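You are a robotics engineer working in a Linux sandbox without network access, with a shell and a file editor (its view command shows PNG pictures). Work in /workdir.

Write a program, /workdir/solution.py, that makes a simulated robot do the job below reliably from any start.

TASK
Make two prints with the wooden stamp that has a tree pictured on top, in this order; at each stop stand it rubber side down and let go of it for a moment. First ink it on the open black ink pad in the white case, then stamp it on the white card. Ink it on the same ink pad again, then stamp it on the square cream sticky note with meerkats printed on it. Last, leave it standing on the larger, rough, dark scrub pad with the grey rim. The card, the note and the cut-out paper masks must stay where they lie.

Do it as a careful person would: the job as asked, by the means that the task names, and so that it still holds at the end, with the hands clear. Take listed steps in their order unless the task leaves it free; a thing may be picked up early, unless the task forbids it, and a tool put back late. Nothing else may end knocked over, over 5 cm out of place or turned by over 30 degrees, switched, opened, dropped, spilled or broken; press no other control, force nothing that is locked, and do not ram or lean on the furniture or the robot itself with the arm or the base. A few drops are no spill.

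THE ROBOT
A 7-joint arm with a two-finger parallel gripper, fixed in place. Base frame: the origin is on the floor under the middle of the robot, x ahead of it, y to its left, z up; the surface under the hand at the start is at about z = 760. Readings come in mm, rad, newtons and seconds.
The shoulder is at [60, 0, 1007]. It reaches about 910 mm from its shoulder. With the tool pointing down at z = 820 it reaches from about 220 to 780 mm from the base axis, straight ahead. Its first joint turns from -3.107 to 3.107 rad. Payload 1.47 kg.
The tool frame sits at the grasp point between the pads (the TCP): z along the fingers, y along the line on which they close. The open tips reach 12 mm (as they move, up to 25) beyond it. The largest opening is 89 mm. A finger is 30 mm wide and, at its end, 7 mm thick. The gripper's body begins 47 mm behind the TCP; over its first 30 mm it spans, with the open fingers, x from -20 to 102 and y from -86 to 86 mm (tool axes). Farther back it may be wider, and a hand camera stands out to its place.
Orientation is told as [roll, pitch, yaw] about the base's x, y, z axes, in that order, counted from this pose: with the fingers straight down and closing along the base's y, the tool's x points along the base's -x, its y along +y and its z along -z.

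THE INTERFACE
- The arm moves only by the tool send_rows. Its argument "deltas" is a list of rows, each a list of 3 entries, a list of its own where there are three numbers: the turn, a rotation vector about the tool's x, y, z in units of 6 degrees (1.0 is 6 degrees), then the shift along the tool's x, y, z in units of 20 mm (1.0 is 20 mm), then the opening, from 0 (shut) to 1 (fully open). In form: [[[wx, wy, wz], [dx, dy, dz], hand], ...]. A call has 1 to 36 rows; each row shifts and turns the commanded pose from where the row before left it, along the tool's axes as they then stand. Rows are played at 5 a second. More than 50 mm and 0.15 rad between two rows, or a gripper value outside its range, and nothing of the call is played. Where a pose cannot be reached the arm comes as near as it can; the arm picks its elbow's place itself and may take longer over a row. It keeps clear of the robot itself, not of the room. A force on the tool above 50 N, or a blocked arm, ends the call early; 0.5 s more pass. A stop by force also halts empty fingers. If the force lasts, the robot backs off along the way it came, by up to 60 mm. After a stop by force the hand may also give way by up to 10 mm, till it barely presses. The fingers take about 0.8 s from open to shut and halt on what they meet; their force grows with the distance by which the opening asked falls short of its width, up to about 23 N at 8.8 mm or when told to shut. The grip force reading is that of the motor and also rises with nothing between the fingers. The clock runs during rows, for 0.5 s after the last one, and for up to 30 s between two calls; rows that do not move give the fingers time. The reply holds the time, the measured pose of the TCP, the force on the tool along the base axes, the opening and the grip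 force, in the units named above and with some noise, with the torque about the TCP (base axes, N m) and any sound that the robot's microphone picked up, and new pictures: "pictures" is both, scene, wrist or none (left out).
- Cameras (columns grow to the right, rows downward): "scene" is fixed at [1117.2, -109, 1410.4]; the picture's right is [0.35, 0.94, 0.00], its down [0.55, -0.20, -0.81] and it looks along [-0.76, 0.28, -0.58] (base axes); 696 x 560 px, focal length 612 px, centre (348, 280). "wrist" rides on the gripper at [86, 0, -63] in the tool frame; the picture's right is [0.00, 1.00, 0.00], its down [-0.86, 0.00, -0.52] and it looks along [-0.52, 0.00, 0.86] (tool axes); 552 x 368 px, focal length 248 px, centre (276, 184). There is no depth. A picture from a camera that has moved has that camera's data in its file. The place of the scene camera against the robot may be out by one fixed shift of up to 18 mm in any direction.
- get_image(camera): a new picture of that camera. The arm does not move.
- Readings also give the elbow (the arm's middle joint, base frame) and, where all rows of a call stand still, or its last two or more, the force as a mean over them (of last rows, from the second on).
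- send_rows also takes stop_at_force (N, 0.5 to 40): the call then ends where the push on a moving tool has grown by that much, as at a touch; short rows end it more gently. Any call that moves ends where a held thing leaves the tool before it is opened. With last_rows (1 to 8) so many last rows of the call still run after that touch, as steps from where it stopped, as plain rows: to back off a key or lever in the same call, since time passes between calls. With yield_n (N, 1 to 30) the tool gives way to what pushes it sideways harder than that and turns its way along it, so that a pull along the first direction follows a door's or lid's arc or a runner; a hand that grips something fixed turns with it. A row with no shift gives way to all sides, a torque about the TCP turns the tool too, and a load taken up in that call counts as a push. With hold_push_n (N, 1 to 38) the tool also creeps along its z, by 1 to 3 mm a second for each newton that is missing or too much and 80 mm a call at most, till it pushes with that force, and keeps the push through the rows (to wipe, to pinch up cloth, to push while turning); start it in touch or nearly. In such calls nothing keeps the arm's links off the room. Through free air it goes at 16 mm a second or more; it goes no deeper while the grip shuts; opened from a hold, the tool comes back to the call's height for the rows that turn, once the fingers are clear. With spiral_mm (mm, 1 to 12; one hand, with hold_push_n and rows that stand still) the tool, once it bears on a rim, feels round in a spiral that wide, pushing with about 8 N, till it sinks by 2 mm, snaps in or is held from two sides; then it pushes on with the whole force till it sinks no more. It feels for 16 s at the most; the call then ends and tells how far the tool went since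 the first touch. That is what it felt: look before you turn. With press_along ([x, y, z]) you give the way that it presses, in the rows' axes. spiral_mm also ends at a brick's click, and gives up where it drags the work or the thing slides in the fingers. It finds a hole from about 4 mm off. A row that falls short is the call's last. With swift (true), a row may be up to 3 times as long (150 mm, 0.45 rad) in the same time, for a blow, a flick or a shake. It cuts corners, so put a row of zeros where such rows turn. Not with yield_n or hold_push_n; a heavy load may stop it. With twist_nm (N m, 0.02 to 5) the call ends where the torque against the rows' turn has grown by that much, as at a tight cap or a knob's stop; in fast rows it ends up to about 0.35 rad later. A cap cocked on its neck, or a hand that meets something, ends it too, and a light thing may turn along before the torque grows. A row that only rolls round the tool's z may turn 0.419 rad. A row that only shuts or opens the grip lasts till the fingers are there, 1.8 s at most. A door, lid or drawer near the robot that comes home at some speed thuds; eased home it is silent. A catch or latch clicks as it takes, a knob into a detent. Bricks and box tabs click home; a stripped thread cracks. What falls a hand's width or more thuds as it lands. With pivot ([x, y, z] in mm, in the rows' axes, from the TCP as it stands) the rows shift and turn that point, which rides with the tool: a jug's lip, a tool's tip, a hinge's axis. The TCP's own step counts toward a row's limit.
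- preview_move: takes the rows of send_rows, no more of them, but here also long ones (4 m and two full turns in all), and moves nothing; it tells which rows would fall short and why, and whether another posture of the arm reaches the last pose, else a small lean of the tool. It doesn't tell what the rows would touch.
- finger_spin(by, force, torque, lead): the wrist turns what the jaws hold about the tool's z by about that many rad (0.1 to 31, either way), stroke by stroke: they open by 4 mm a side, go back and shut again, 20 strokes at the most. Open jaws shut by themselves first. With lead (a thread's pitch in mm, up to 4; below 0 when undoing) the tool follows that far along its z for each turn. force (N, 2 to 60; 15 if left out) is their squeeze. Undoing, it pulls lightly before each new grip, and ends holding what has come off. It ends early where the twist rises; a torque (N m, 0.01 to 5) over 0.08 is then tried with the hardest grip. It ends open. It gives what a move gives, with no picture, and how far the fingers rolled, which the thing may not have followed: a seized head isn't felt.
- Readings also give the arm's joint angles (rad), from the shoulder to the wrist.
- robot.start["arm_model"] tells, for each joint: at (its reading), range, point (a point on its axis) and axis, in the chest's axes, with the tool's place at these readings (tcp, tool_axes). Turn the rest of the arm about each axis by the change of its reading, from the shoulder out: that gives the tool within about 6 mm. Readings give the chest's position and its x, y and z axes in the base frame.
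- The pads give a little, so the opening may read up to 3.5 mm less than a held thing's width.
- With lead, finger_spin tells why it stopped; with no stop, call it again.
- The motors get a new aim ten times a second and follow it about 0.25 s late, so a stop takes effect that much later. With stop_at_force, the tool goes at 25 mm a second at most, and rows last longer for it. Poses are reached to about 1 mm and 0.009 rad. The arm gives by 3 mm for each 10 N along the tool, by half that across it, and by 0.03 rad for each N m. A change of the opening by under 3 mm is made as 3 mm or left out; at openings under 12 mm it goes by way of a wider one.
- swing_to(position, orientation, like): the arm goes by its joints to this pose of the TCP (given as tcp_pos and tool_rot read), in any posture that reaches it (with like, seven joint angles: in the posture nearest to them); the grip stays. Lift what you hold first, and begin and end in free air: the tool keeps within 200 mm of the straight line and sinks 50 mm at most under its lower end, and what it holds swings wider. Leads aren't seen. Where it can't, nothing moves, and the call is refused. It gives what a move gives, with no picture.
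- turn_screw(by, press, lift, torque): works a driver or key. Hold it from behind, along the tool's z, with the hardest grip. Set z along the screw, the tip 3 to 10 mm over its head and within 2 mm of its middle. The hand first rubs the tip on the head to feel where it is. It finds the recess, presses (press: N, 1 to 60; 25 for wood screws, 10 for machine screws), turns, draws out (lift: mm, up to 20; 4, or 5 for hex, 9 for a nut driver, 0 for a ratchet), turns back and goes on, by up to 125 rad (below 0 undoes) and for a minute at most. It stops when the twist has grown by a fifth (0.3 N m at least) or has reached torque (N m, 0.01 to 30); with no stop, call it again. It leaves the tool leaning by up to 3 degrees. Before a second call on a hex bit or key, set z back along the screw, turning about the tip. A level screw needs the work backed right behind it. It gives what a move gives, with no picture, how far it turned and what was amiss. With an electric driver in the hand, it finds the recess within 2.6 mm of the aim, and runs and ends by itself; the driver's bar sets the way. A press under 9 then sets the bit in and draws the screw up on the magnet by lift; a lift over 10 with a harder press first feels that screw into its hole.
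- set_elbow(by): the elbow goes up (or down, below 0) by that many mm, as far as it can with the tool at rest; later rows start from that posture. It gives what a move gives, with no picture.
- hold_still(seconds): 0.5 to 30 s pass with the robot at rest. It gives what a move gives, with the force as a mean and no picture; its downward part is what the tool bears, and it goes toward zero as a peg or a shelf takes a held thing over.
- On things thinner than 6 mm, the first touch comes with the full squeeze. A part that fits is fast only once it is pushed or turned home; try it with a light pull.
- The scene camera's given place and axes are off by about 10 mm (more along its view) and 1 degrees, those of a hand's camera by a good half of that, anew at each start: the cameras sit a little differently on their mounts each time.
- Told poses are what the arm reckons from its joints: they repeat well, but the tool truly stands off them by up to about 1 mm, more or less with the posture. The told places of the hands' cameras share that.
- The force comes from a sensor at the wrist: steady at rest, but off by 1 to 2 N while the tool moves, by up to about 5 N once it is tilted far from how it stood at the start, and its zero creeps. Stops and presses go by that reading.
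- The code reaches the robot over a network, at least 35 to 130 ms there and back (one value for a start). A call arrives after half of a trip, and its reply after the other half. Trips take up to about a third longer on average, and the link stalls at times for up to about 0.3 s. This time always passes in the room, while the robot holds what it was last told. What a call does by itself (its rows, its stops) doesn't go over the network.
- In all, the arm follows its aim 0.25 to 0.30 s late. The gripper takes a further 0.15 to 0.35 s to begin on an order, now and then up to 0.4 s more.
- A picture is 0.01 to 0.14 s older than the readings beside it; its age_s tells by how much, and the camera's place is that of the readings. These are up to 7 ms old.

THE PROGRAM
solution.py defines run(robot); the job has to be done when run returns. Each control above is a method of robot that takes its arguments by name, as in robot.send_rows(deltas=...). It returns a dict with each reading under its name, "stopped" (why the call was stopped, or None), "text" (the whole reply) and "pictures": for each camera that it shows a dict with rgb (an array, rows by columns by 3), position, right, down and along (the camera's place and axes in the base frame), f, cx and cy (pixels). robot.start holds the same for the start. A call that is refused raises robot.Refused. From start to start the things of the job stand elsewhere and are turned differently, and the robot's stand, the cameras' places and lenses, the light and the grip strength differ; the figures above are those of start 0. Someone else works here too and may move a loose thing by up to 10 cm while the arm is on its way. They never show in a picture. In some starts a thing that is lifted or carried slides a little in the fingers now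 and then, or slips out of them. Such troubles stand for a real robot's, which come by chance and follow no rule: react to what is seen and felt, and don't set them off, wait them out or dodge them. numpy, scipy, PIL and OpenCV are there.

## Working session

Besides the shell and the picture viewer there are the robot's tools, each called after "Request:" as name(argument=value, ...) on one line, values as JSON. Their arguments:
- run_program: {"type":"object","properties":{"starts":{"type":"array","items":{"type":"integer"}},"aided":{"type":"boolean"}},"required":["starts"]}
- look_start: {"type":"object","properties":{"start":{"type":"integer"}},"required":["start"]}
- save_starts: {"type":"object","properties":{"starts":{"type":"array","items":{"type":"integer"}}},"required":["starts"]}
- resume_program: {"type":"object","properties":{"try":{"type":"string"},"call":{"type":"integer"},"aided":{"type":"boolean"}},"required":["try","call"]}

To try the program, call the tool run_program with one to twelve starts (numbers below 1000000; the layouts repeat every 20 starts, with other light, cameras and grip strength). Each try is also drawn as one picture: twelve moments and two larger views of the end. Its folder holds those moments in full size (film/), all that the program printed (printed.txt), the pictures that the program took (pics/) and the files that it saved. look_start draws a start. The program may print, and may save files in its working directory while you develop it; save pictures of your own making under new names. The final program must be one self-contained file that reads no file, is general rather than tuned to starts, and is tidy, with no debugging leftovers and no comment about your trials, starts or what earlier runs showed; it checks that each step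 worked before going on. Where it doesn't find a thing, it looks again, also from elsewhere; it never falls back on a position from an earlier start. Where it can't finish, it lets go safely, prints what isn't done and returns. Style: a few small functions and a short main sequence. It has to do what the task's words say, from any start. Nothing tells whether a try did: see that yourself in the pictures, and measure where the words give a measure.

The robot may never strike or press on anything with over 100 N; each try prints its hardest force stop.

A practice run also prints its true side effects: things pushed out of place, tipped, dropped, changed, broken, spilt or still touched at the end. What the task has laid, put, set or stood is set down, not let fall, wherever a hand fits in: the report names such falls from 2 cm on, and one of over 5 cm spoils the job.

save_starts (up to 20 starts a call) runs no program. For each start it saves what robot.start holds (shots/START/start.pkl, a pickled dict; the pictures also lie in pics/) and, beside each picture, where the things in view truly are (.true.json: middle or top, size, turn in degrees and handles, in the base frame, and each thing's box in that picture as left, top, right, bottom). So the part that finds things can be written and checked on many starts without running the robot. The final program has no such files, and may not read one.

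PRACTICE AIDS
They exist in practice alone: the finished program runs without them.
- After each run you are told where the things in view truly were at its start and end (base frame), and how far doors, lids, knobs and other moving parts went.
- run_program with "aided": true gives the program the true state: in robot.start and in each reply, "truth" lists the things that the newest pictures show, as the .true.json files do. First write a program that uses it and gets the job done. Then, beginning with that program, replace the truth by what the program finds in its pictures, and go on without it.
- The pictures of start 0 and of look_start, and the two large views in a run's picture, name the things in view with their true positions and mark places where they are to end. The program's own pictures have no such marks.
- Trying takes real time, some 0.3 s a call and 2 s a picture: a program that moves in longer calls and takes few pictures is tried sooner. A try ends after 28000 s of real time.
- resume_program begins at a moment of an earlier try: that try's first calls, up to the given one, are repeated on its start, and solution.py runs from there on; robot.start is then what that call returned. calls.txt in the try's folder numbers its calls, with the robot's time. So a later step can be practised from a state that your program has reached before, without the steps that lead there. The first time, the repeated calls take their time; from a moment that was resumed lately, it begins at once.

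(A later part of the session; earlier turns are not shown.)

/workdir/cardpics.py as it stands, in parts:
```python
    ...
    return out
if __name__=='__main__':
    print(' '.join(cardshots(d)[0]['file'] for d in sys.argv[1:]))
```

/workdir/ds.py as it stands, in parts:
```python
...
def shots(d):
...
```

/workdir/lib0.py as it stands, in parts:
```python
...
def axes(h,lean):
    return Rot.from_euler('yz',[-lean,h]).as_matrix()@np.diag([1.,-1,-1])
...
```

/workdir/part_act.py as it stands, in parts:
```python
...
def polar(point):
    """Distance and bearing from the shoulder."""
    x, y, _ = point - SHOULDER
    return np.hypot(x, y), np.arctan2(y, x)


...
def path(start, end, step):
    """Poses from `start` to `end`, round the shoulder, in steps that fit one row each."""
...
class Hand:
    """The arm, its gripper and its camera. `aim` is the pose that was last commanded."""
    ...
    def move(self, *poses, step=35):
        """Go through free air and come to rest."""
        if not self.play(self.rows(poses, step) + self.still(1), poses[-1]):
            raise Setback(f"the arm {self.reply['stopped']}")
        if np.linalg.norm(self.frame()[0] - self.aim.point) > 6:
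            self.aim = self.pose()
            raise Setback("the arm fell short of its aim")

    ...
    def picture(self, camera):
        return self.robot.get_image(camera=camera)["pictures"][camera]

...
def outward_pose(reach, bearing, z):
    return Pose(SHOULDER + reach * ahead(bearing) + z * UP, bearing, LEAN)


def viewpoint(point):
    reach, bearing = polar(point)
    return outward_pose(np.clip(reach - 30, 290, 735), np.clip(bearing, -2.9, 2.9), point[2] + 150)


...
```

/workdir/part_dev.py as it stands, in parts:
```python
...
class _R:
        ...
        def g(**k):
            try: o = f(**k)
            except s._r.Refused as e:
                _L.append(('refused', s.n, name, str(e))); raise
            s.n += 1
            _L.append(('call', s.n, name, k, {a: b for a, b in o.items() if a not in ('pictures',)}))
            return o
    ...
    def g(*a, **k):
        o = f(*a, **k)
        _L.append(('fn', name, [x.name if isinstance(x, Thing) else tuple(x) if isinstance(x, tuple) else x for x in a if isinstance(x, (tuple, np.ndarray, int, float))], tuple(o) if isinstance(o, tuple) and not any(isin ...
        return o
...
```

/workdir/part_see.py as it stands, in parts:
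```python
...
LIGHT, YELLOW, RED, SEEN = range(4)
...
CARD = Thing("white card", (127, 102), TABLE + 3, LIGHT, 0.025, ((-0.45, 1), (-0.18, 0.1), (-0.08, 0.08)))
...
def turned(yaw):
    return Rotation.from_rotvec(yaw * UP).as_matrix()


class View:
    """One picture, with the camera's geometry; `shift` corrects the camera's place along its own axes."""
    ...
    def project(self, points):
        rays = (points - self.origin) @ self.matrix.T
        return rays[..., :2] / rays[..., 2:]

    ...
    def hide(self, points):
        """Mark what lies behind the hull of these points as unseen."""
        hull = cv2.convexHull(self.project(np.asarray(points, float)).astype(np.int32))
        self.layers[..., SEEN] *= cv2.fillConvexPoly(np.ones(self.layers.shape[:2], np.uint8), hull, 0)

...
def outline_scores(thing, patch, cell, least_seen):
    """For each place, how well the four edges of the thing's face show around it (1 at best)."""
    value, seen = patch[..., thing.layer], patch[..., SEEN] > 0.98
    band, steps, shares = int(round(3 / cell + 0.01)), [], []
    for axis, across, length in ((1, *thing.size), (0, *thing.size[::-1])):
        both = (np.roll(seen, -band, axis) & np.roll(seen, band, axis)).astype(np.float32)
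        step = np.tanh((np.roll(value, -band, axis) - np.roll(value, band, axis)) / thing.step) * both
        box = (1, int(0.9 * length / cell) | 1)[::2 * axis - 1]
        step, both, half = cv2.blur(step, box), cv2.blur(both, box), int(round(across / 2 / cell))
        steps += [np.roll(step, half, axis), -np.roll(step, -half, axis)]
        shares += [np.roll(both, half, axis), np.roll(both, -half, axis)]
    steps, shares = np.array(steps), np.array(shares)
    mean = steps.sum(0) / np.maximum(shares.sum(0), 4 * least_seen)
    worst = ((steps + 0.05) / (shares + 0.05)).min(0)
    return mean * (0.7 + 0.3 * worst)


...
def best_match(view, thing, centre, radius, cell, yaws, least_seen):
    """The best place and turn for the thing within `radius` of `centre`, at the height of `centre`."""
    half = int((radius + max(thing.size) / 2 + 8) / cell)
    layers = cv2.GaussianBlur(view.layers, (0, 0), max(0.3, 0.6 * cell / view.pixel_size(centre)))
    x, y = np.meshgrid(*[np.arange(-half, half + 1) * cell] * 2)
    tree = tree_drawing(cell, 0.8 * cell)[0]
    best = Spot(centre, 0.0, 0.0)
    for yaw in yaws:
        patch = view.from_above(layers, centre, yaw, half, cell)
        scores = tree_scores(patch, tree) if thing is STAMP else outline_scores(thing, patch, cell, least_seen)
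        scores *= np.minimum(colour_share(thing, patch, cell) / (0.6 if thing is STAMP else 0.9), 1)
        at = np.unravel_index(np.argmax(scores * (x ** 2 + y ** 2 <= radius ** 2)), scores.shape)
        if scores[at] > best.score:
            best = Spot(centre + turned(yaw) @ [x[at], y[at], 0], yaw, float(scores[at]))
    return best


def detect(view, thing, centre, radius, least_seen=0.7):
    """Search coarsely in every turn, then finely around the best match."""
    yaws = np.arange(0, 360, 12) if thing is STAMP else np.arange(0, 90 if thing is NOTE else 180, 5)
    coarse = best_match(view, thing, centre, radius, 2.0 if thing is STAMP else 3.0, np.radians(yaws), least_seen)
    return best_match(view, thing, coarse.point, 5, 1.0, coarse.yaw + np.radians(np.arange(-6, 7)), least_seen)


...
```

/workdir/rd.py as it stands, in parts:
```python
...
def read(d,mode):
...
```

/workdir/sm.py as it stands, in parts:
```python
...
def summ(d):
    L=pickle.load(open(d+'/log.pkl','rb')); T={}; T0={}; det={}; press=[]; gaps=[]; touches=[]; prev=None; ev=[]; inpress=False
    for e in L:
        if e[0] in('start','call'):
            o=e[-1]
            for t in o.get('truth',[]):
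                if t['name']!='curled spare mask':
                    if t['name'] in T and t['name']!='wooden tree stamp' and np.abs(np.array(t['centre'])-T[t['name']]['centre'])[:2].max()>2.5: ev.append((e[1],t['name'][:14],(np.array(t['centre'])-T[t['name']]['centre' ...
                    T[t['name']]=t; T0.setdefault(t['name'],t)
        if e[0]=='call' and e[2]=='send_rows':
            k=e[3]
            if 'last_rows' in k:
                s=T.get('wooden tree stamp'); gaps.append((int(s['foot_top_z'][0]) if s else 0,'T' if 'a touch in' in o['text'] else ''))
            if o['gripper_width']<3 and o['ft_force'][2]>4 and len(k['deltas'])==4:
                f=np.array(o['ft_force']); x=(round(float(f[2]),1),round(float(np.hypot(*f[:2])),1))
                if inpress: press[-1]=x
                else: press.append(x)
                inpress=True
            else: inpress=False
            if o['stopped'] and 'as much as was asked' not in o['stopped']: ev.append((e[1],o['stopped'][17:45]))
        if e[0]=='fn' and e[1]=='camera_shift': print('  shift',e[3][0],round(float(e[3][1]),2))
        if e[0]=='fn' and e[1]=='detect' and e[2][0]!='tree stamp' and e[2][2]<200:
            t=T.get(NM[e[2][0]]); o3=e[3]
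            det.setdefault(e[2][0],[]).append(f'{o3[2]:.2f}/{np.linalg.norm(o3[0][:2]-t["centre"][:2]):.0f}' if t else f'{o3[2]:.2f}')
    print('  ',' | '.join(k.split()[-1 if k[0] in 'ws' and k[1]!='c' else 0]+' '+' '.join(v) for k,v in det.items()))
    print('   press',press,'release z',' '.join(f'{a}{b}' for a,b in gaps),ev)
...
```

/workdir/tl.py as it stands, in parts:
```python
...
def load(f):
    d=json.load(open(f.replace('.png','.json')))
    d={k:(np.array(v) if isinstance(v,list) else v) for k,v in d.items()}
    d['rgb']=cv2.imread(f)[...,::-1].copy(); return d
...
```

View /workdir/v/a.png

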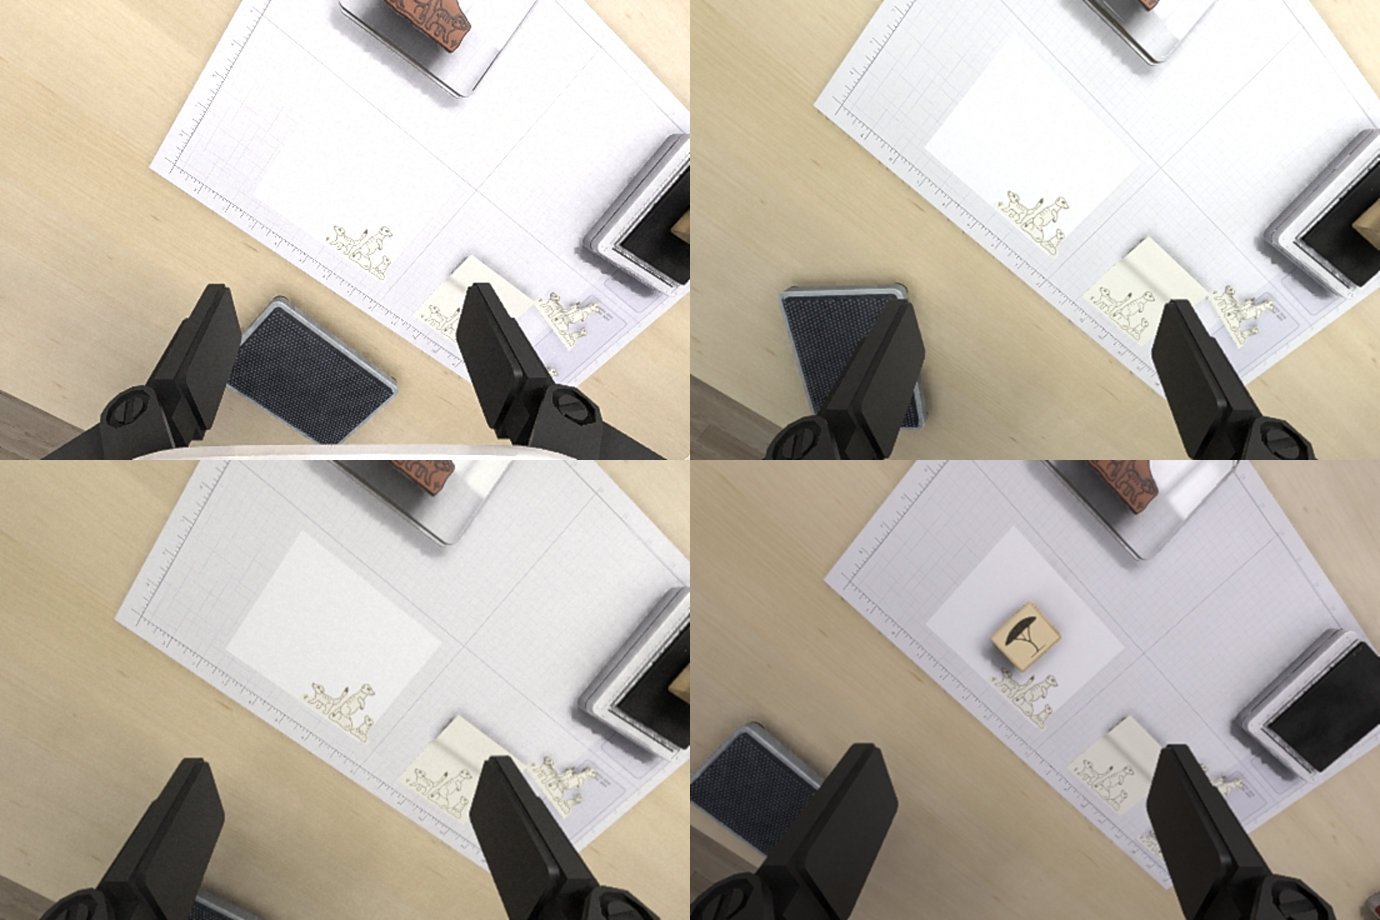

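```bash
cd /workdir && cat > expo.py <<'E'
import sys,ds,numpy as np,cv2
from tl import load
import part_see as S
for d in sys.argv[2:]:
    print(d)
    for s in ds.shots(d)[:int(sys.argv[1])]:
        p=load(s['file']); g=p['rgb'].astype(float); v=S.View(p,s['shift']); t=s['truth'].get('white stamped card')
        val=''
        if t:
            c=np.array(t['centre']); uv=v.project(c+[20,25,0]); uv2=v.project(c+[20,80,0])
            if 5<uv[0]<545 and 5<uv[1]<280 and 5<uv2[0]<545 and 5<uv2[1]<280: val=[g[int(u[1])-3:int(u[1])+4,int(u[0])-3:int(u[0])+4].mean((0,1)).round().astype(int).tolist() for u in (uv,uv2)]
        print(s['n'],s['reply']['time'],np.array(s['reply']['tcp_pos']).astype(int),int(s['reply']['gripper_width']),'mean',int(g.mean()),'lin',round(((g/255)**2.2).mean(),2),'mid',int(g[92:276,138:414].mean()),'sat',round((g.min(2)>250).mean(),2),val)
E
python3 expo.py 48 runs/011_start5; python3 expo.py 17 runs/011_start1
```

```text
runs/011_start5
2 7.8 [589 236 959] 88 mean 187 lin 0.59 mid 198 sat 0.16 [[254, 254, 254], [254, 254, 254]]
4 12.5 [ 322 -125  934] 88 mean 144 lin 0.36 mid 144 sat 0.0 
6 17.3 [716 184 935] 88 mean 205 lin 0.71 mid 206 sat 0.26 
11 24.0 [ 337 -136  831] 58 mean 155 lin 0.39 mid 152 sat 0.0 
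18 36.0 [689 183 834] 35 mean 196 lin 0.67 mid 169 sat 0.34 
20 37.8 [743 189 834] 35 mean 201 lin 0.68 mid 186 sat 0.21 
27 51.6 [716 180 935] 88 mean 202 lin 0.68 mid 207 sat 0.23 
29 52.9 [719 180 935] 88 mean 195 lin 0.64 mid 201 sat 0.17 
32 56.4 [746 187 853] 58 mean 206 lin 0.72 mid 194 sat 0.25 
46 76.2 [719 181 958] 88 mean 194 lin 0.63 mid 203 sat 0.15 [[254, 254, 254], [253, 252, 253]]
48 79.0 [582 393 913] 88 mean 193 lin 0.64 mid 219 sat 0.24 [[254, 254, 254], [253, 252, 254]]
51 82.1 [ 669  299 1000] 88 mean 205 lin 0.7 mid 218 sat 0.23 [[254, 254, 255], [254, 255, 254]]
53 84.6 [ 463  197 1000] 88 mean 169 lin 0.49 mid 166 sat 0.06 
55 89.1 [ 333  622 1000] 88 mean 145 lin 0.36 mid 149 sat 0.01 [[252, 251, 254], [237, 234, 239]]
57 92.4 [585 390 912] 88 mean 193 lin 0.64 mid 220 sat 0.24 [[254, 254, 254], [253, 252, 254]]
59 95.9 [241 412 999] 88 mean 130 lin 0.31 mid 121 sat 0.02 
61 102.8 [ 718 -164  999] 88 mean 192 lin 0.62 mid 193 sat 0.06 
63 105.3 [ 495 -108  999] 88 mean 178 lin 0.54 mid 187 sat 0.04 
66 115.4 [-131  652 1000] 88 mean 125 lin 0.25 mid 117 sat 0.0 
68 118.2 [ -67  431 1000] 88 mean 121 lin 0.25 mid 109 sat 0.0 
71 131.2 [ 458 -550  997] 88 mean 134 lin 0.31 mid 143 sat 0.01 
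73 133.7 [ 324 -364  998] 88 mean 145 lin 0.38 mid 157 sat 0.0 
75 136.5 [ 555 -389  910] 88 mean 162 lin 0.45 mid 192 sat 0.03 
78 142.1 [721 180 956] 88 mean 205 lin 0.7 mid 213 sat 0.23 [[255, 254, 254], [254, 254, 254]]
80 144.7 [584 393 913] 88 mean 192 lin 0.63 mid 218 sat 0.21 [[255, 254, 254], [253, 251, 254]]
83 147.4 [ 671  298 1000] 88 mean 199 lin 0.66 mid 214 sat 0.19 [[254, 254, 254], [254, 254, 255]]
85 149.9 [464 198 999] 88 mean 159 lin 0.43 mid 156 sat 0.01 
87 154.3 [ 335  622 1001] 88 mean 165 lin 0.48 mid 172 sat 0.09 [[254, 254, 254], [254, 254, 254]]
89 156.7 [ 241  412 1000] 88 mean 131 lin 0.32 mid 122 sat 0.02 
91 163.5 [ 719 -164  997] 88 mean 173 lin 0.49 mid 173 sat 0.0 
93 166.0 [ 496 -108  998] 88 mean 182 lin 0.56 mid 193 sat 0.05 
95 169.2 [ 567 -376  909] 88 mean 168 lin 0.48 mid 197 sat 0.03 
98 180.6 [-129  654 1002] 88 mean 124 lin 0.25 mid 115 sat 0.0 
100 183.1 [ -64  433 1001] 88 mean 115 lin 0.22 mid 103 sat 0.0 
103 195.8 [ 458 -549  996] 88 mean 127 lin 0.28 mid 136 sat 0.01 
105 198.2 [ 323 -363  998] 88 mean 139 lin 0.35 mid 149 sat 0.0 
108 205.2 [722 181 958] 88 mean 195 lin 0.64 mid 203 sat 0.16 [[255, 254, 254], [254, 253, 254]]
110 206.5 [720 181 937] 88 mean 200 lin 0.67 mid 206 sat 0.21 
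113 209.9 [747 188 853] 57 mean 210 lin 0.75 mid 198 sat 0.27 
126 228.2 [720 179 957] 88 mean 193 lin 0.62 mid 201 sat 0.13 [[254, 254, 254], [253, 250, 254]]
128 231.1 [583 392 914] 88 mean 195 lin 0.65 mid 221 sat 0.29 [[254, 254, 254], [254, 254, 254]]
131 232.8 [582 393 914] 88 mean 192 lin 0.63 mid 218 sat 0.22 [[255, 254, 254], [253, 251, 254]]
133 234.8 [ 670  297 1000] 88 mean 207 lin 0.71 mid 219 sat 0.24 [[254, 254, 254], [254, 254, 254]]
135 237.2 [ 463  196 1000] 88 mean 167 lin 0.47 mid 164 sat 0.05 
137 241.5 [ 332  621 1003] 88 mean 158 lin 0.44 mid 163 sat 0.07 [[254, 254, 254], [254, 254, 254]]
139 243.9 [ 240  409 1001] 88 mean 132 lin 0.32 mid 123 sat 0.02 
141 250.7 [ 720 -165  996] 88 mean 201 lin 0.67 mid 203 sat 0.09 
143 253.2 [ 497 -109  996] 88 mean 174 lin 0.51 mid 183 sat 0.03 
runs/011_start1
2 7.8 [574 267 959] 88 mean 174 lin 0.51 mid 193 sat 0.02 
4 10.0 [626 110 934] 88 mean 164 lin 0.44 mid 171 sat 0.0 
6 12.3 [701 258 936] 88 mean 159 lin 0.42 mid 162 sat 0.0 
11 16.3 [669 146 831] 58 mean 155 lin 0.4 mid 165 sat 0.0 
18 24.8 [687 283 834] 40 mean 173 lin 0.51 mid 146 sat 0.0 
20 26.6 [742 288 835] 40 mean 189 lin 0.59 mid 174 sat 0.0 
22 28.0 [743 287 832] 40 mean 195 lin 0.63 mid 179 sat 0.03 
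29 41.5 [715 276 935] 88 mean 176 lin 0.52 mid 186 sat 0.0 
31 42.9 [719 277 936] 88 mean 173 lin 0.5 mid 183 sat 0.0 
34 46.6 [743 287 853] 58 mean 181 lin 0.55 mid 171 sat 0.0 
47 65.2 [719 276 957] 88 mean 183 lin 0.56 mid 196 sat 0.02 
49 68.2 [567 463 912] 88 mean 186 lin 0.59 mid 213 sat 0.17 [[255, 255, 255], [243, 243, 247]]
51 70.1 [551 343 913] 88 mean 164 lin 0.46 mid 189 sat 0.0 
54 73.0 [648 339 999] 88 mean 170 lin 0.48 mid 188 sat 0.0 [[237, 239, 242], [222, 222, 226]]
56 75.4 [586 487 912] 88 mean 177 lin 0.53 mid 209 sat 0.02 [[244, 246, 249], [228, 229, 233]]
61 80.1 [743 288 853] 58 mean 193 lin 0.62 mid 180 sat 0.03 
68 89.3 [605 507 834] 40 mean 183 lin 0.55 mid 206 sat 0.0 [[229, 231, 234], [214, 214, 218]]
```

```bash
cd /workdir && cat part_see.py part_act.py > solution.py && cat >> solution.py <<'E'

def run(robot):
    h=Hand(robot); h.shift=np.array([-1.5,1.2,-16.5]); c=np.array([609,406,763.])
    def shot(tag):
        p=h.picture('wrist'); v=View(p,h.shift); g=np.asarray(p['rgb']).astype(float)
        vals=[]
        for off in ([20,25,0],[20,80,0],[65,0,0],[-62,20,0]):
            u=v.project(c+off)
            vals.append(int(g[int(u[1])-3:int(u[1])+4,int(u[0])-3:int(u[0])+4].mean()) if 5<u[0]<545 and 5<u[1]<360 else 0)
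        print(tag,int(g.mean()),*vals,end=' | ')
    r,b=polar(c)
    h.move(viewpoint(c))
    for i in range(12): shot(''); robot.hold_still(seconds=0.5 if i<6 else 3)
    print()
    for tag,pose in (('low',outward_pose(r-30,b,850)),('lower',outward_pose(r-30,b,820)),('out',outward_pose(r+60,b,870)),('out2',outward_pose(r+60,b,913)),('left',outward_pose(r,b+.22,900)),('right',outward_pose(r,b-.22,900)),('hi',outward_pose(r-30,b,1050))):
        h.move(pose)
        for i in range(3): shot(tag); robot.hold_still(seconds=1)
        print()
E
```

```text
(no output)
```

Request:
resume_program(try="011_start5", call=47)

```text
start 5: the program ran to its end; ended at 154 s after 74 calls; force stops 0; side effects: none; picture: runs/012_start5/film.png
truly, at the start (base frame, mm): wooden tree stamp middle [340.0, -138.0, 772.0], turned 145.0 degrees; black ink pad middle [743.0, 188.0, 777.0], turned -84.0 degrees; white stamped card middle [609.0, 406.0, 763.0], its own corners [[558.0, 469.0, 763.0], [558.0, 342.0, 763.0], [660.0, 342.0, 763.0], [660.0, 469.0, 763.0]], 100% lying open; stamped sticky note middle [588.0, 257.0, 765.0], its own corners [[550.0, 295.0, 763.0], [550.0, 219.0, 763.0], [626.0, 220.0, 768.0], [625.0, 296.0, 768.0]], 100% lying open; stamp scrub pad middle [438.0, 334.0, 767.0], turned 85.0 degrees; curled spare mask middle [560.0, 155.0, 764.0], its own corners [[545.0, 189.0, 763.0], [546.0, 121.0, 763.0], [584.0, 143.0, 767.0], [587.0, 154.0, 767.0]], 100% lying open; flat meerkat mask middle [574.0, 369.0, 764.0], its own corners [[559.0, 403.0, 764.0], [559.0, 335.0, 763.0], [598.0, 357.0, 764.0], [601.0, 368.0, 764.0]], 100% lying open; curled spare mask middle [631.0, 181.0, 764.0], its own corners [[624.0, 218.0, 764.0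], [608.0, 153.0, 764.0], [653.0, 164.0, 766.0], [658.0, 174.0, 766.0]], 100% lying open
truly, at the end (base frame, mm): wooden tree stamp middle [749.0, 189.0, 798.0], turned -174.0 degrees; black ink pad middle [744.0, 188.0, 777.0], turned -84.0 degrees; white stamped card middle [609.0, 406.0, 763.0], its own corners [[558.0, 469.0, 763.0], [558.0, 342.0, 763.0], [660.0, 342.0, 763.0], [660.0, 469.0, 763.0]], 100% lying open; stamped sticky note middle [588.0, 257.0, 765.0], its own corners [[550.0, 295.0, 763.0], [551.0, 219.0, 763.0], [626.0, 219.0, 768.0], [625.0, 295.0, 768.0]], 100% lying open; stamp scrub pad middle [438.0, 334.0, 767.0], turned 85.0 degrees; flat meerkat mask middle [574.0, 369.0, 764.0], its own corners [[559.0, 403.0, 764.0], [559.0, 335.0, 763.0], [598.0, 357.0, 764.0], [601.0, 368.0, 764.0]], 100% lying open; grid paper pad middle [667.0, 329.0, 761.0], turned -90.0 degrees; meerkat stamp middle [741.0, 444.0, 783.0], turned -87.0 degrees; large acrylic block middle [748.0, 439.0, 771.0], turned -86.0 degrees; curled spare mask middle [631.0, 181.0, 764.0], its own corners [[624.0, 218.0, 764.0], [608.0, 153.0, 764.0], [653.0, 164.0, 766.0], [658.0, 174.0, 766.0]], 100% lying open; curled spare mask middle [560.0, 155.0, 764.0], its own corners [[545.0, 189.0, 763.0], [546.0, 121.0, 763.0], [584.0, 143.0, 767.0], [587.0, 154.0, 767.0]], 100% lying open; ink pad lid middle [743.0, 188.0, 767.0], turned -84.0 degrees
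truly, parts that move: lid of the red ink pad turns from 0 (shut) to 170 (open) degrees: -0 at the start, -0 to -0 on the way, -0 at the end; lid of the blue ink pad turns from 0 (shut) to 170 (open) degrees: -0 at the start, -0 to -0 on the way, -0 at the end; lid of the green ink pad turns from 0 (shut) to 170 (open) degrees: -0 at the start, -0 to -0 on the way, -0 at the end
 192 254 252 254 243 |  183 253 241 245 229 |  181 253 239 244 228 |  173 242 228 232 217 |  179 251 235 240 225 |  184 253 243 246 231 |  190 253 251 253 239 |  186 254 246 249 234 |  174 246 229 233 218 |  188 254 249 253 237 |  181 253 240 243 227 |  183 253 242 247 231 | 
low 201 254 249 247 241 | low 197 253 244 243 236 | low 198 252 244 244 235 | 
lower 197 243 235 233 223 | lower 201 248 240 238 228 | lower 188 232 224 222 213 | 
out 204 254 253 254 184 | out 197 251 246 250 175 | out 174 224 217 222 155 | 
out2 190 254 242 247 209 | out2 195 254 249 251 215 | out2 183 249 233 237 201 | 
left 171 250 236 239 228 | left 185 254 252 254 247 | left 169 248 233 235 224 | 
right 184 250 235 239 220 | right 195 254 248 252 233 | right 197 254 251 253 236 | 
hi 169 251 235 238 222 | hi 174 254 241 246 230 | hi 167 247 230 236 220 |
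```

Request:
save_starts(starts=[20,21,22,23,24,25,26,27,28,29,30,31,32,33,34,35,36,37,38,39])

```text
shots/20: start.pkl, pics/000_scene.true.json, pics/000_wrist.true.json
shots/21: start.pkl, pics/000_scene.true.json, pics/000_wrist.true.json
shots/22: start.pkl, pics/000_scene.true.json, pics/000_wrist.true.json
shots/23: start.pkl, pics/000_scene.true.json, pics/000_wrist.true.json
shots/24: start.pkl, pics/000_scene.true.json, pics/000_wrist.true.json
shots/25: start.pkl, pics/000_scene.true.json, pics/000_wrist.true.json
shots/26: start.pkl, pics/000_scene.true.json, pics/000_wrist.true.json
shots/27: start.pkl, pics/000_scene.true.json, pics/000_wrist.true.json
shots/28: start.pkl, pics/000_scene.true.json, pics/000_wrist.true.json
shots/29: start.pkl, pics/000_scene.true.json, pics/000_wrist.true.json
shots/30: start.pkl, pics/000_scene.true.json, pics/000_wrist.true.json
shots/31: start.pkl, pics/000_scene.true.json, pics/000_wrist.true.json
shots/32: start.pkl, pics/000_scene.true.json, pics/000_wrist.true.json
shots/33: start.pkl, pics/000_scene.true.json, pics/000_wrist.true.json
shots/34: start.pkl, pics/000_scene.true.json, pics/000_wrist.true.json
shots/35: start.pkl, pics/000_scene.true.json, pics/000_wrist.true.json
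shots/36: start.pkl, pics/000_scene.true.json, pics/000_wrist.true.json
shots/37: start.pkl, pics/000_scene.true.json, pics/000_wrist.true.json
shots/38: start.pkl, pics/000_scene.true.json, pics/000_wrist.true.json
shots/39: start.pkl, pics/000_scene.true.json, pics/000_wrist.true.json
```

Request:
save_starts(starts=[40,41,42,43,44,45,46,47,48,49,50,51,52,53,54,55,56,57,58,59])

```text
shots/40: start.pkl, pics/000_scene.true.json, pics/000_wrist.true.json
shots/41: start.pkl, pics/000_scene.true.json, pics/000_wrist.true.json
shots/42: start.pkl, pics/000_scene.true.json, pics/000_wrist.true.json
shots/43: start.pkl, pics/000_scene.true.json, pics/000_wrist.true.json
shots/44: start.pkl, pics/000_scene.true.json, pics/000_wrist.true.json
shots/45: start.pkl, pics/000_scene.true.json, pics/000_wrist.true.json
shots/46: start.pkl, pics/000_scene.true.json, pics/000_wrist.true.json
shots/47: start.pkl, pics/000_scene.true.json, pics/000_wrist.true.json
shots/48: start.pkl, pics/000_scene.true.json, pics/000_wrist.true.json
shots/49: start.pkl, pics/000_scene.true.json, pics/000_wrist.true.json
shots/50: start.pkl, pics/000_scene.true.json, pics/000_wrist.true.json
shots/51: start.pkl, pics/000_scene.true.json, pics/000_wrist.true.json
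shots/52: start.pkl, pics/000_scene.true.json, pics/000_wrist.true.json
shots/53: start.pkl, pics/000_scene.true.json, pics/000_wrist.true.json
shots/54: start.pkl, pics/000_scene.true.json, pics/000_wrist.true.json
shots/55: start.pkl, pics/000_scene.true.json, pics/000_wrist.true.json
shots/56: start.pkl, pics/000_scene.true.json, pics/000_wrist.true.json
shots/57: start.pkl, pics/000_scene.true.json, pics/000_wrist.true.json
shots/58: start.pkl, pics/000_scene.true.json, pics/000_wrist.true.json
shots/59: start.pkl, pics/000_scene.true.json, pics/000_wrist.true.json
```

```bash
cd /workdir && cat t_scene.py; ls shots/5 shots/5/pics
```

```text
import sys,time,pickle,json,importlib
S=importlib.import_module(sys.argv[1]); import numpy as np
N={'wooden tree stamp':S.STAMP,'black ink pad':S.INK,'white stamped card':S.CARD,'stamped sticky note':S.NOTE,'stamp scrub pad':S.SCRUB}
for s in (map(int,sys.argv[2:]) if sys.argv[2:] else range(20)):
    st=pickle.load(open(f'shots/{s}/start.pkl','rb')); T={t['name']:t for t in json.load(open(f'shots/{s}/pics/000_scene.true.json'))['things']}
    v=S.View(st['pictures']['scene']); out=f'{s:2d}'; t0=time.process_time()
    for n,th in N.items():
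        d=S.detect(v,th,S.SHOULDER+th.top*S.UP,850)
        e=np.linalg.norm(d.point[:2]-T[n]['centre'][:2]) if n in T else -1
        out+=f' | {th.name[:5]} {d.score:.2f} e{e:4.0f}'
    R=S.Rotation.from_euler('xyz',st['tool_rot']).as_matrix()@S.FINGERS_DOWN
    sh,sc=S.camera_shift([st['pictures']['wrist']],np.array(st['tcp_pos']),R)
    print(out,sh.round(1),round(float(sc),2),round(time.process_time()-t0,1),flush=True)
shots/5:
pics
start.pkl

shots/5/pics:
000_scene.json
000_scene.png
000_scene.true.json
000_wrist.json
000_wrist.png
000_wrist.true.json
```

```bash
cd /workdir && nproc && (seq 20 59 | xargs -P 4 -n 10 python3 t_scene.py part_see | sort -n | sed 's/tree  //;s/ink p //;s/white //;s/stick //;s/scrub //') ; python3 - <<'E'
import pickle,numpy as np
out=[]
for s in range(60):
    st=pickle.load(open(f'shots/{s}/start.pkl','rb')); r=[]
    g=st['pictures']['wrist']['rgb'].astype(float)
    m=(g[...,0]-g[...,2]>18)&(g[...,1]-g[...,2]>8)&(g.mean(2)>110)
    out.append((int(np.percentile(g.mean(2)[m],70)) if m.any() else 0,s,int(g.mean())))
print(sorted(out))
E
```

```text
2
20 | 0.94 e  22 | 0.98 e  19 | 0.60 e 906 | 0.80 e  18 | 0.98 e  27 [  3.5 -10.8  -6. ] 0.51 4.7
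21 | 0.97 e  17 | 0.97 e  11 | 0.65 e 967 | 0.87 e  14 | 0.86 e  15 [ 3.5  1.  -0.5] 0.46 4.2
22 | 0.94 e  21 | 0.98 e  30 | 0.58 e1098 | 0.82 e  20 | 0.94 e  15 [6.  3.2 3.2] 0.44 4.3
23 | 0.97 e  24 | 0.99 e  23 | 0.59 e 690 | 0.81 e  22 | 0.99 e  30 [-3.  -0.8 -4.5] 0.4 4.4
24 | 0.97 e  13 | 0.98 e  11 | 0.82 e  10 | 0.90 e  10 | 0.98 e  14 [3.2 2.8 4.2] 0.61 4.7
25 | 0.96 e  14 | 0.98 e  11 | 0.80 e   6 | 0.76 e   5 | 0.99 e   5 [-0.2 -2.   0.5] 0.52 5.1
26 | 0.96 e  41 | 0.97 e  26 | 0.59 e1187 | 0.85 e  35 | 0.91 e  36 [-6.   5.5 -3.5] 0.51 4.7
27 | 0.93 e  14 | 0.91 e  10 | 0.56 e 912 | 0.87 e   3 | 0.70 e   5 [ 3.  -3.8  7.2] 0.57 4.0
28 | 0.98 e  25 | 0.91 e  28 | 0.74 e  22 | 0.73 e  26 | 0.98 e  20 [-3.2 -5.2  1. ] 0.57 4.3
29 | 0.95 e   7 | 0.94 e   5 | 0.51 e 698 | 0.84 e   2 | 0.97 e   5 [ 7.  -0.8 -5.2] 0.58 4.2
30 | 0.96 e  13 | 0.99 e  16 | 0.59 e 828 | 0.73 e  20 | 0.98 e  14 [-4.5  5.8 -1. ] 0.55 4.4
31 | 0.95 e  16 | 0.96 e  15 | 0.58 e1369 | 0.85 e  11 | 0.99 e  18 [-4.  -0.5 15.8] 0.6 4.2
32 | 0.98 e  34 | 0.98 e  30 | 0.51 e1036 | 0.85 e  32 | 0.98 e  33 [ 0.8 -1.5  7.8] 0.51 4.5
33 | 0.99 e  31 | 0.97 e  37 | 0.75 e  35 | 0.82 e  34 | 0.99 e  32 [-2.2 -5.   2. ] 0.58 4.6
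34 | 0.96 e  28 | 0.98 e  26 | 0.85 e  27 | 0.81 e  26 | 0.99 e  24 [ 2.5 -4.   5. ] 0.58 4.4
35 | 0.96 e  28 | 0.97 e  27 | 0.69 e  37 | 0.82 e  32 | 0.73 e  38 [ 6.2 -5.2 -0.5] 0.52 4.5
36 | 0.97 e  22 | 0.97 e  16 | 0.83 e  28 | 0.78 e  25 | 0.93 e  28 [ 1.  -7.2  1.5] 0.56 4.8
37 | 0.95 e  17 | 0.98 e   6 | 0.76 e   7 | 0.72 e   6 | 0.87 e  19 [ 2.5 -1.5  1.5] 0.36 5.0
38 | 0.98 e  10 | 0.98 e   5 | 0.79 e   7 | 0.70 e   7 | 0.99 e   5 [-5.  -2.   1.5] 0.53 4.2
39 | 0.95 e  25 | 0.96 e  19 | 0.53 e 632 | 0.86 e  19 | 0.54 e  25 [ 2.8  2.2 -5.2] 0.6 4.4
40 | 0.96 e  33 | 0.98 e  17 | 0.66 e1106 | 0.81 e  21 | 0.99 e  15 [ 2.2 -0.5 -9.8] 0.47 4.6
41 | 0.96 e   9 | 0.98 e  12 | 0.75 e  15 | 0.82 e  12 | 0.98 e  17 [-1.   1.5 -1. ] 0.51 4.5
42 | 0.96 e  37 | 0.98 e  35 | 0.55 e 680 | 0.37 e 259 | 0.94 e  45 [-4.2 -5.  14. ] 0.57 4.4
43 | 0.97 e  39 | 0.97 e  27 | 0.65 e1087 | 0.83 e  36 | 0.94 e  38 [ 1.2 -2.8 -2.8] 0.5 4.5
44 | 0.97 e  15 | 0.98 e  19 | 0.76 e  16 | 0.88 e  16 | 0.99 e  15 [-3.   1.2  4.2] 0.54 4.4
45 | 0.97 e   9 | 0.99 e  14 | 0.54 e 672 | 0.78 e  13 | 0.99 e  15 [-1.5  2.2 -0.5] 0.59 4.9
46 | 0.95 e  21 | 0.99 e  19 | 0.47 e 658 | 0.21 e 529 | 0.99 e  22 [-3.2 -7.5 -5. ] 0.53 4.7
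47 | 0.98 e  11 | 0.98 e  13 | 0.83 e  16 | 0.80 e  13 | 0.98 e  11 [-4.8  2.2 -3. ] 0.62 4.6
48 | 0.97 e  16 | 0.96 e  22 | 0.76 e  14 | 0.87 e  17 | 0.98 e  12 [-4.5 -4.8  1.2] 0.47 4.4
49 | 0.95 e  20 | 0.96 e  22 | 0.58 e 175 | 0.71 e  24 | 0.78 e  28 [ 2.  -1.   1.2] 0.65 4.3
50 | 0.97 e   7 | 0.95 e  13 | 0.78 e   6 | 0.89 e   7 | 0.98 e   7 [-0.8 -6.5  2. ] 0.52 4.5
51 | 0.97 e  11 | 0.96 e  13 | 0.74 e  16 | 0.79 e  15 | 0.99 e  12 [ 7.2 -5.2 -1.2] 0.5 4.2
52 | 0.97 e  17 | 0.91 e  20 | 0.77 e  15 | 0.80 e  18 | 0.99 e  13 [-1.5 -3.   1.8] 0.53 4.5
53 | 0.96 e  36 | 0.98 e  39 | 0.46 e 973 | 0.88 e  32 | 0.98 e  36 [ 2.5 -4.5 -8.5] 0.63 4.5
54 | 0.96 e  29 | 0.99 e  22 | 0.77 e  24 | 0.70 e  26 | 0.97 e  21 [ 1.8 -0.5  4.8] 0.42 4.7
55 | 0.96 e  28 | 0.95 e  27 | 0.78 e  26 | 0.78 e  26 | 0.97 e  26 [ -3.2  -0.2 -15.5] 0.52 5.1
56 | 0.98 e  27 | 0.97 e  17 | 0.51 e 673 | 0.84 e  29 | 0.73 e  39 [-1.  -6.8  1. ] 0.59 4.6
57 | 0.95 e  36 | 0.98 e  34 | 0.42 e 865 | 0.84 e  30 | 0.98 e  37 [-2.8  0.8 -0.5] 0.44 4.2
58 | 0.94 e  30 | 0.97 e  23 | 0.56 e 987 | 0.82 e  17 | 0.98 e  23 [ 3.5 -0.5 -5. ] 0.52 4.2
59 | 0.91 e   7 | 0.95 e  12 | 0.83 e   9 | 0.84 e   7 | 0.84 e   5 [1.8 0.2 7.5] 0.48 4.0
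[(159, 2, 140), (160, 55, 133), (162, 27, 110), (163, 11, 142), (165, 57, 131), (166, 20, 129), (167, 33, 149), (168, 54, 151), (170, 26, 140), (170, 40, 147), (170, 47, 107), (171, 50, 145), (172, 7, 151), (172, 43, 152), (173, 36, 158), (174, 10, 153), (174, 23, 114), (174, 37, 136), (174, 39, 154), (174, 52, 154), (175, 14, 136), (176, 22, 154), (176, 28, 157), (176, 46, 138), (177, 44, 157), (177, 58, 154), (178, 38, 163), (179, 19, 130), (179, 53, 132), (180, 12, 160), (180, 24, 125), (180, 30, 151), (180, 34, 161), (181, 25, 161), (181, 29, 156), (181, 35, 141), (183, 31, 145), (186, 15, 155), (186, 32, 163), (187, 6, 114), (188, 8, 150), (188, 9, 126), (188, 41, 166), (189, 49, 131), (190, 17, 149), (190, 59, 165), (191, 18, 147), (191, 51, 167), (192, 21, 169), (193, 45, 120), (196, 0, 172), (198, 5, 157), (198, 48, 175), (199, 13, 179), (201, 4, 158), (203, 16, 138), (204, 3, 142), (208, 1, 138), (209, 42, 138), (211, 56, 154)]
```

```bash
cd /workdir && cat > t_card.py <<'E'
import sys,ds,glob,pickle,importlib,numpy as np,cv2,os
from tl import load
from multiprocessing import Pool
cv2.setNumThreads(1)
def build(runs):
    src=open('part_see.py').read()+open('part_act.py').read(); G={}; exec(src,G); out=[]
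    for d in runs:
        seen=set()
        for s in ds.shots(d):
            r=s['reply']
            if r['gripper_width']<80 or r['tcp_pos'][2]<890: continue
            st=s['truth'].get('wooden tree stamp'); key=(tuple(np.round(np.array(r['tcp_pos'])/25)),st and tuple(np.round(np.array(st['centre'])/30)))
            if key in seen: continue
            seen.add(key); out.append(s)
    return out
def view_of(S,s):
    p=load(s['file']); v=S.View(p,s['shift']); r=s['reply']; tcp=np.array(r['tcp_pos']); tool=S.Rotation.from_euler('xyz',r['tool_rot']).as_matrix()@S.FINGERS_DOWN
    half=r['gripper_width']/2; tip=15+13*np.sqrt(max(0,1-half/44.4))
    finger=np.array([(x,half+y,z) for x in (-18,19) for y,z in ((-1,tip),(11,tip),(-1,-35),(32,-35))])
    for side in (1,-1): v.hide(tcp+(finger*[1,side,1])@tool.T)
    t=s['truth'].get('wooden tree stamp')
    if t:
        box=np.array([(x,y,z) for x in (-23,23) for y in (-21,21) for z in (-27,1)])
        P=np.array(t['centre'])+[0,0,12.5]+box@S.turned(np.radians(t['yaw'])).T
        if ((P-v.origin)@v.axes[2]).min()>30: v.hide(P)
    return v,p,tcp
NAMES={'CARD':'white stamped card','NOTE':'stamped sticky note','INK':'black ink pad','SCRUB':'stamp scrub pad'}
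def one(a):
    mod,name,s=a; S=importlib.import_module(mod); th=getattr(S,name); v,p,tcp=view_of(S,s); t=s['truth'].get(NAMES[name])
    c=np.array([*t['centre'][:2],th.top]) if t else np.array([1e4,1e4,0]); clip=(p['rgb'].min(2)>250).mean()
    true=None
    if np.linalg.norm((c-tcp)[:2])<75:
        d=S.detect(v,th,c,12,0.5); true=(d.score,np.linalg.norm((d.point-c)[:2]))
    S.EXCLUDE=c; f=S.detect(v,th,np.array([*tcp[:2],th.top]),160,0.5); S.EXCLUDE=None
    return s['file'][5:].replace('/pics/','_')[:-10],clip,true,(f.score,np.linalg.norm((f.point-c)[:2]))
if __name__=='__main__':
    name=sys.argv[1]; runs=sorted(set(d for g in sys.argv[2].split(',') for d in glob.glob(f'runs/{g}_*') if os.path.exists(d+'/log.pkl'))); D=build(runs)
    for src in sys.argv[3:]:
        s=open(src+'.py').read()
        old='scores * (x ** 2 + y ** 2 <= radius ** 2)'
        assert old in s
        s=s.replace('        at = np.unravel_index(','        if EXCLUDE is not None:\n            e = (EXCLUDE - centre) @ turned(yaw); scores = scores * ((x - e[0]) ** 2 + (y - e[1]) ** 2 > 25 ** 2)\n        at = np.unravel_index(')+'\nEXCLUDE=None\n'
        mod='_tmp_'+src; open(mod+'.py','w').write(s); importlib.invalidate_caches()
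        with Pool(2) as P: R=P.map(one,[(mod,name,s) for s in D])
        T=sorted((r[2][0],r[2][1],r[1],r[0]) for r in R if r[2]); F=sorted(((r[3][0],r[3][1],r[1],r[0]) for r in R),reverse=True)
        print(src,len(R),'true n',len(T),'median %.2f'%np.median([t[0] for t in T]),'maxerr %.0f'%max(t[1] for t in T if t[0]>.6))
        print('  low true:',*['%.2f/e%.0f/c%.2f %s;'%t for t in T[:7]]); print('  top false:',*['%.2f/e%.0f/c%.2f %s;'%t for t in F[:7]])
        os.remove(mod+'.py')
E
time python3 t_card.py CARD 010,011 part_see
```

```text
part_see 135 true n 24 median 0.82 maxerr 3
  low true: 0.27/e12/c0.24 011_start5_060; 0.59/e1/c0.15 011_start5_245; 0.68/e2/c0.17 011_start1_059; 0.72/e1/c0.16 011_start1_148; 0.80/e1/c0.00 011_start17_061; 0.81/e0/c0.00 011_start2_091; 0.82/e1/c0.00 011_start17_087;
  top false: 0.79/e161/c0.00 011_start17_111; 0.79/e158/c0.15 011_start5_057; 0.77/e181/c0.00 011_start17_061; 0.76/e166/c0.00 011_start17_036; 0.75/e181/c0.00 011_start2_066; 0.74/e177/c0.17 011_start1_059; 0.74/e177/c0.00 011_start4_140;
real	0m9.270s
user	0m16.991s
sys	0m0.531s
```

```bash
cd /workdir && cat > t_fp.py <<'E'
import sys,importlib,numpy as np,cv2,t_card,ds
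s=open(sys.argv[1]+'.py').read().replace('        at = np.unravel_index(','        if EXCLUDE is not None:\n            e = (EXCLUDE - centre) @ turned(yaw); scores = scores * ((x - e[0]) ** 2 + (y - e[1]) ** 2 > 25 ** 2)\n        at = np.unravel_index(')+'\nEXCLUDE=None\n'
open('_t.py','w').write(s); import _t as S
th=getattr(S,sys.argv[2]); ims=[]
for tag in sys.argv[3:]:
    d,n=tag.rsplit('_',1); sh=[x for x in ds.shots('runs/'+d) if x['file'].endswith(n+'_wrist.png')][0]
    v,p,tcp=t_card.view_of(S,sh); S.EXCLUDE=np.array(sh['truth'][t_card.NAMES[sys.argv[2]]]['centre'],float)
    f=S.detect(v,th,np.array([*tcp[:2],th.top]),160,0.5)
    im=np.ascontiguousarray(p['rgb'][...,::-1]); c=np.array([(1,1,0),(1,-1,0),(-1,-1,0),(-1,1,0)])*[*th.size,0]/2
    cv2.polylines(im,[v.project(f.point+c@S.turned(f.yaw).T).astype(np.int32)],True,(0,0,255),1); cv2.putText(im,'%.2f'%f.score,(5,20),0,.6,(0,0,255),2); ims.append(im)
while len(ims)%2: ims.append(0*im)
cv2.imwrite('v/a.png',np.vstack([np.hstack(ims[i:i+2]) for i in range(0,len(ims),2)]))
E
python3 t_fp.py part_see CARD 011_start17_111 011_start5_057 011_start17_061 011_start2_066
```

```text
(no output)
```

View /workdir/v/a.png

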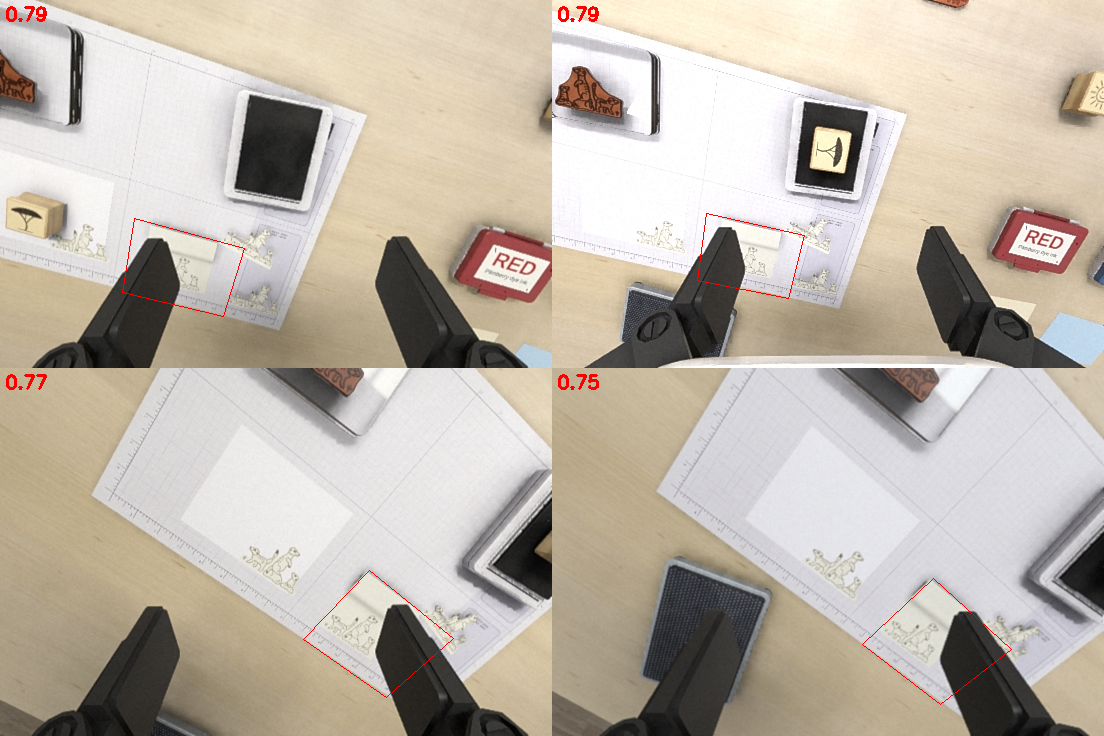

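```bash
cd /workdir && sed -i 's/12,0.5); true/12,LS); true/; s/160,0.5); S.EXCLUDE=None/160,LS); S.EXCLUDE=None/; s/^cv2.setNumThreads(1)/cv2.setNumThreads(1); LS=float(os.environ.get("LS",0.85))/' t_card.py && python3 - <<'E'
s=open('part_see.py').read()
old='''    value, seen = patch[..., thing.layer], patch[..., SEEN] > 0.98
'''
close='''    if thing is CARD:
        value = cv2.morphologyEx(value, cv2.MORPH_CLOSE, np.ones((%s,) * 2, np.uint8))
'''
open('va.py','w').write(s.replace(old,old+close%'max(2, int(3 / cell))'))
open('vb.py','w').write(s.replace(old,old+close%'int(4 / cell) // 2 * 2 + 1'))
b=s.replace(old,old+close%'int(4 / cell) // 2 * 2 + 1')
open('vc.py','w').write(b.replace("mean * (0.7 + 0.3 * worst)","mean * (0.5 + 0.5 * worst)"))
open('vd.py','w').write(s.replace("mean * (0.7 + 0.3 * worst)","mean * (0.5 + 0.5 * worst)"))
E
python3 t_card.py CARD 010,011 part_see va vb vc vd | sed 's/011_start//g;s/010_start/b/g'
```

```text
part_see 135 true n 24 median 0.82 maxerr 3
  low true: 0.27/e12/c0.24 5_060; 0.59/e1/c0.15 5_245; 0.68/e2/c0.17 1_059; 0.72/e1/c0.16 1_148; 0.80/e1/c0.00 17_061; 0.81/e0/c0.00 2_091; 0.82/e1/c0.00 17_087;
  top false: 0.65/e73/c0.00 b0_086; 0.65/e73/c0.00 b0_084; 0.64/e71/c0.00 3_084; 0.64/e234/c0.00 2_193; 0.63/e239/c0.00 1_007; 0.62/e70/c0.00 2_091; 0.62/e73/c0.00 4_086;
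va 135 true n 24 median 0.82 maxerr 3
  low true: 0.21/e13/c0.24 5_060; 0.51/e1/c0.15 5_245; 0.60/e3/c0.17 1_059; 0.64/e1/c0.16 1_148; 0.80/e0/c0.00 17_061; 0.81/e0/c0.00 2_091; 0.81/e1/c0.00 17_142;
  top false: 0.64/e234/c0.00 2_193; 0.64/e239/c0.00 1_007; 0.62/e229/c0.00 2_060; 0.61/e240/c0.00 1_005; 0.61/e233/c0.00 b15_180; 0.60/e240/c0.02 1_057; 0.59/e71/c0.00 3_084;
vb 135 true n 24 median 0.85 maxerr 3
  low true: 0.09/e14/c0.24 5_060; 0.46/e1/c0.15 5_245; 0.56/e2/c0.17 1_059; 0.60/e1/c0.16 1_148; 0.81/e0/c0.00 2_091; 0.81/e1/c0.00 17_087; 0.82/e1/c0.00 17_061;
  top false: 0.63/e239/c0.00 1_007; 0.63/e230/c0.00 b15_180; 0.61/e229/c0.00 2_060; 0.61/e234/c0.00 2_193; 0.60/e240/c0.02 1_057; 0.60/e230/c0.05 4_187; 0.59/e230/c0.00 17_036;
vc 135 true n 24 median 0.81 maxerr 3
  low true: 0.06/e14/c0.24 5_060; 0.38/e1/c0.15 5_245; 0.47/e2/c0.17 1_059; 0.51/e1/c0.16 1_148; 0.76/e0/c0.00 2_091; 0.77/e1/c0.00 17_087; 0.78/e1/c0.00 17_061;
  top false: 0.54/e230/c0.00 b15_180; 0.53/e239/c0.00 1_007; 0.53/e229/c0.00 2_060; 0.52/e196/c0.00 2_114; 0.52/e233/c0.00 2_193; 0.51/e226/c0.00 4_189; 0.51/e177/c0.00 3_108;
vd 135 true n 24 median 0.78 maxerr 3
  low true: 0.19/e12/c0.24 5_060; 0.52/e1/c0.15 5_245; 0.62/e2/c0.17 1_059; 0.66/e1/c0.16 1_148; 0.75/e1/c0.00 17_061; 0.76/e0/c0.00 2_091; 0.76/e1/c0.00 3_139;
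  top false: 0.58/e73/c0.00 b0_086; 0.57/e73/c0.00 b0_084; 0.57/e71/c0.00 3_084; 0.55/e234/c0.00 2_193; 0.54/e70/c0.00 2_091; 0.54/e74/c0.01 4_088; 0.54/e73/c0.00 4_086;
```

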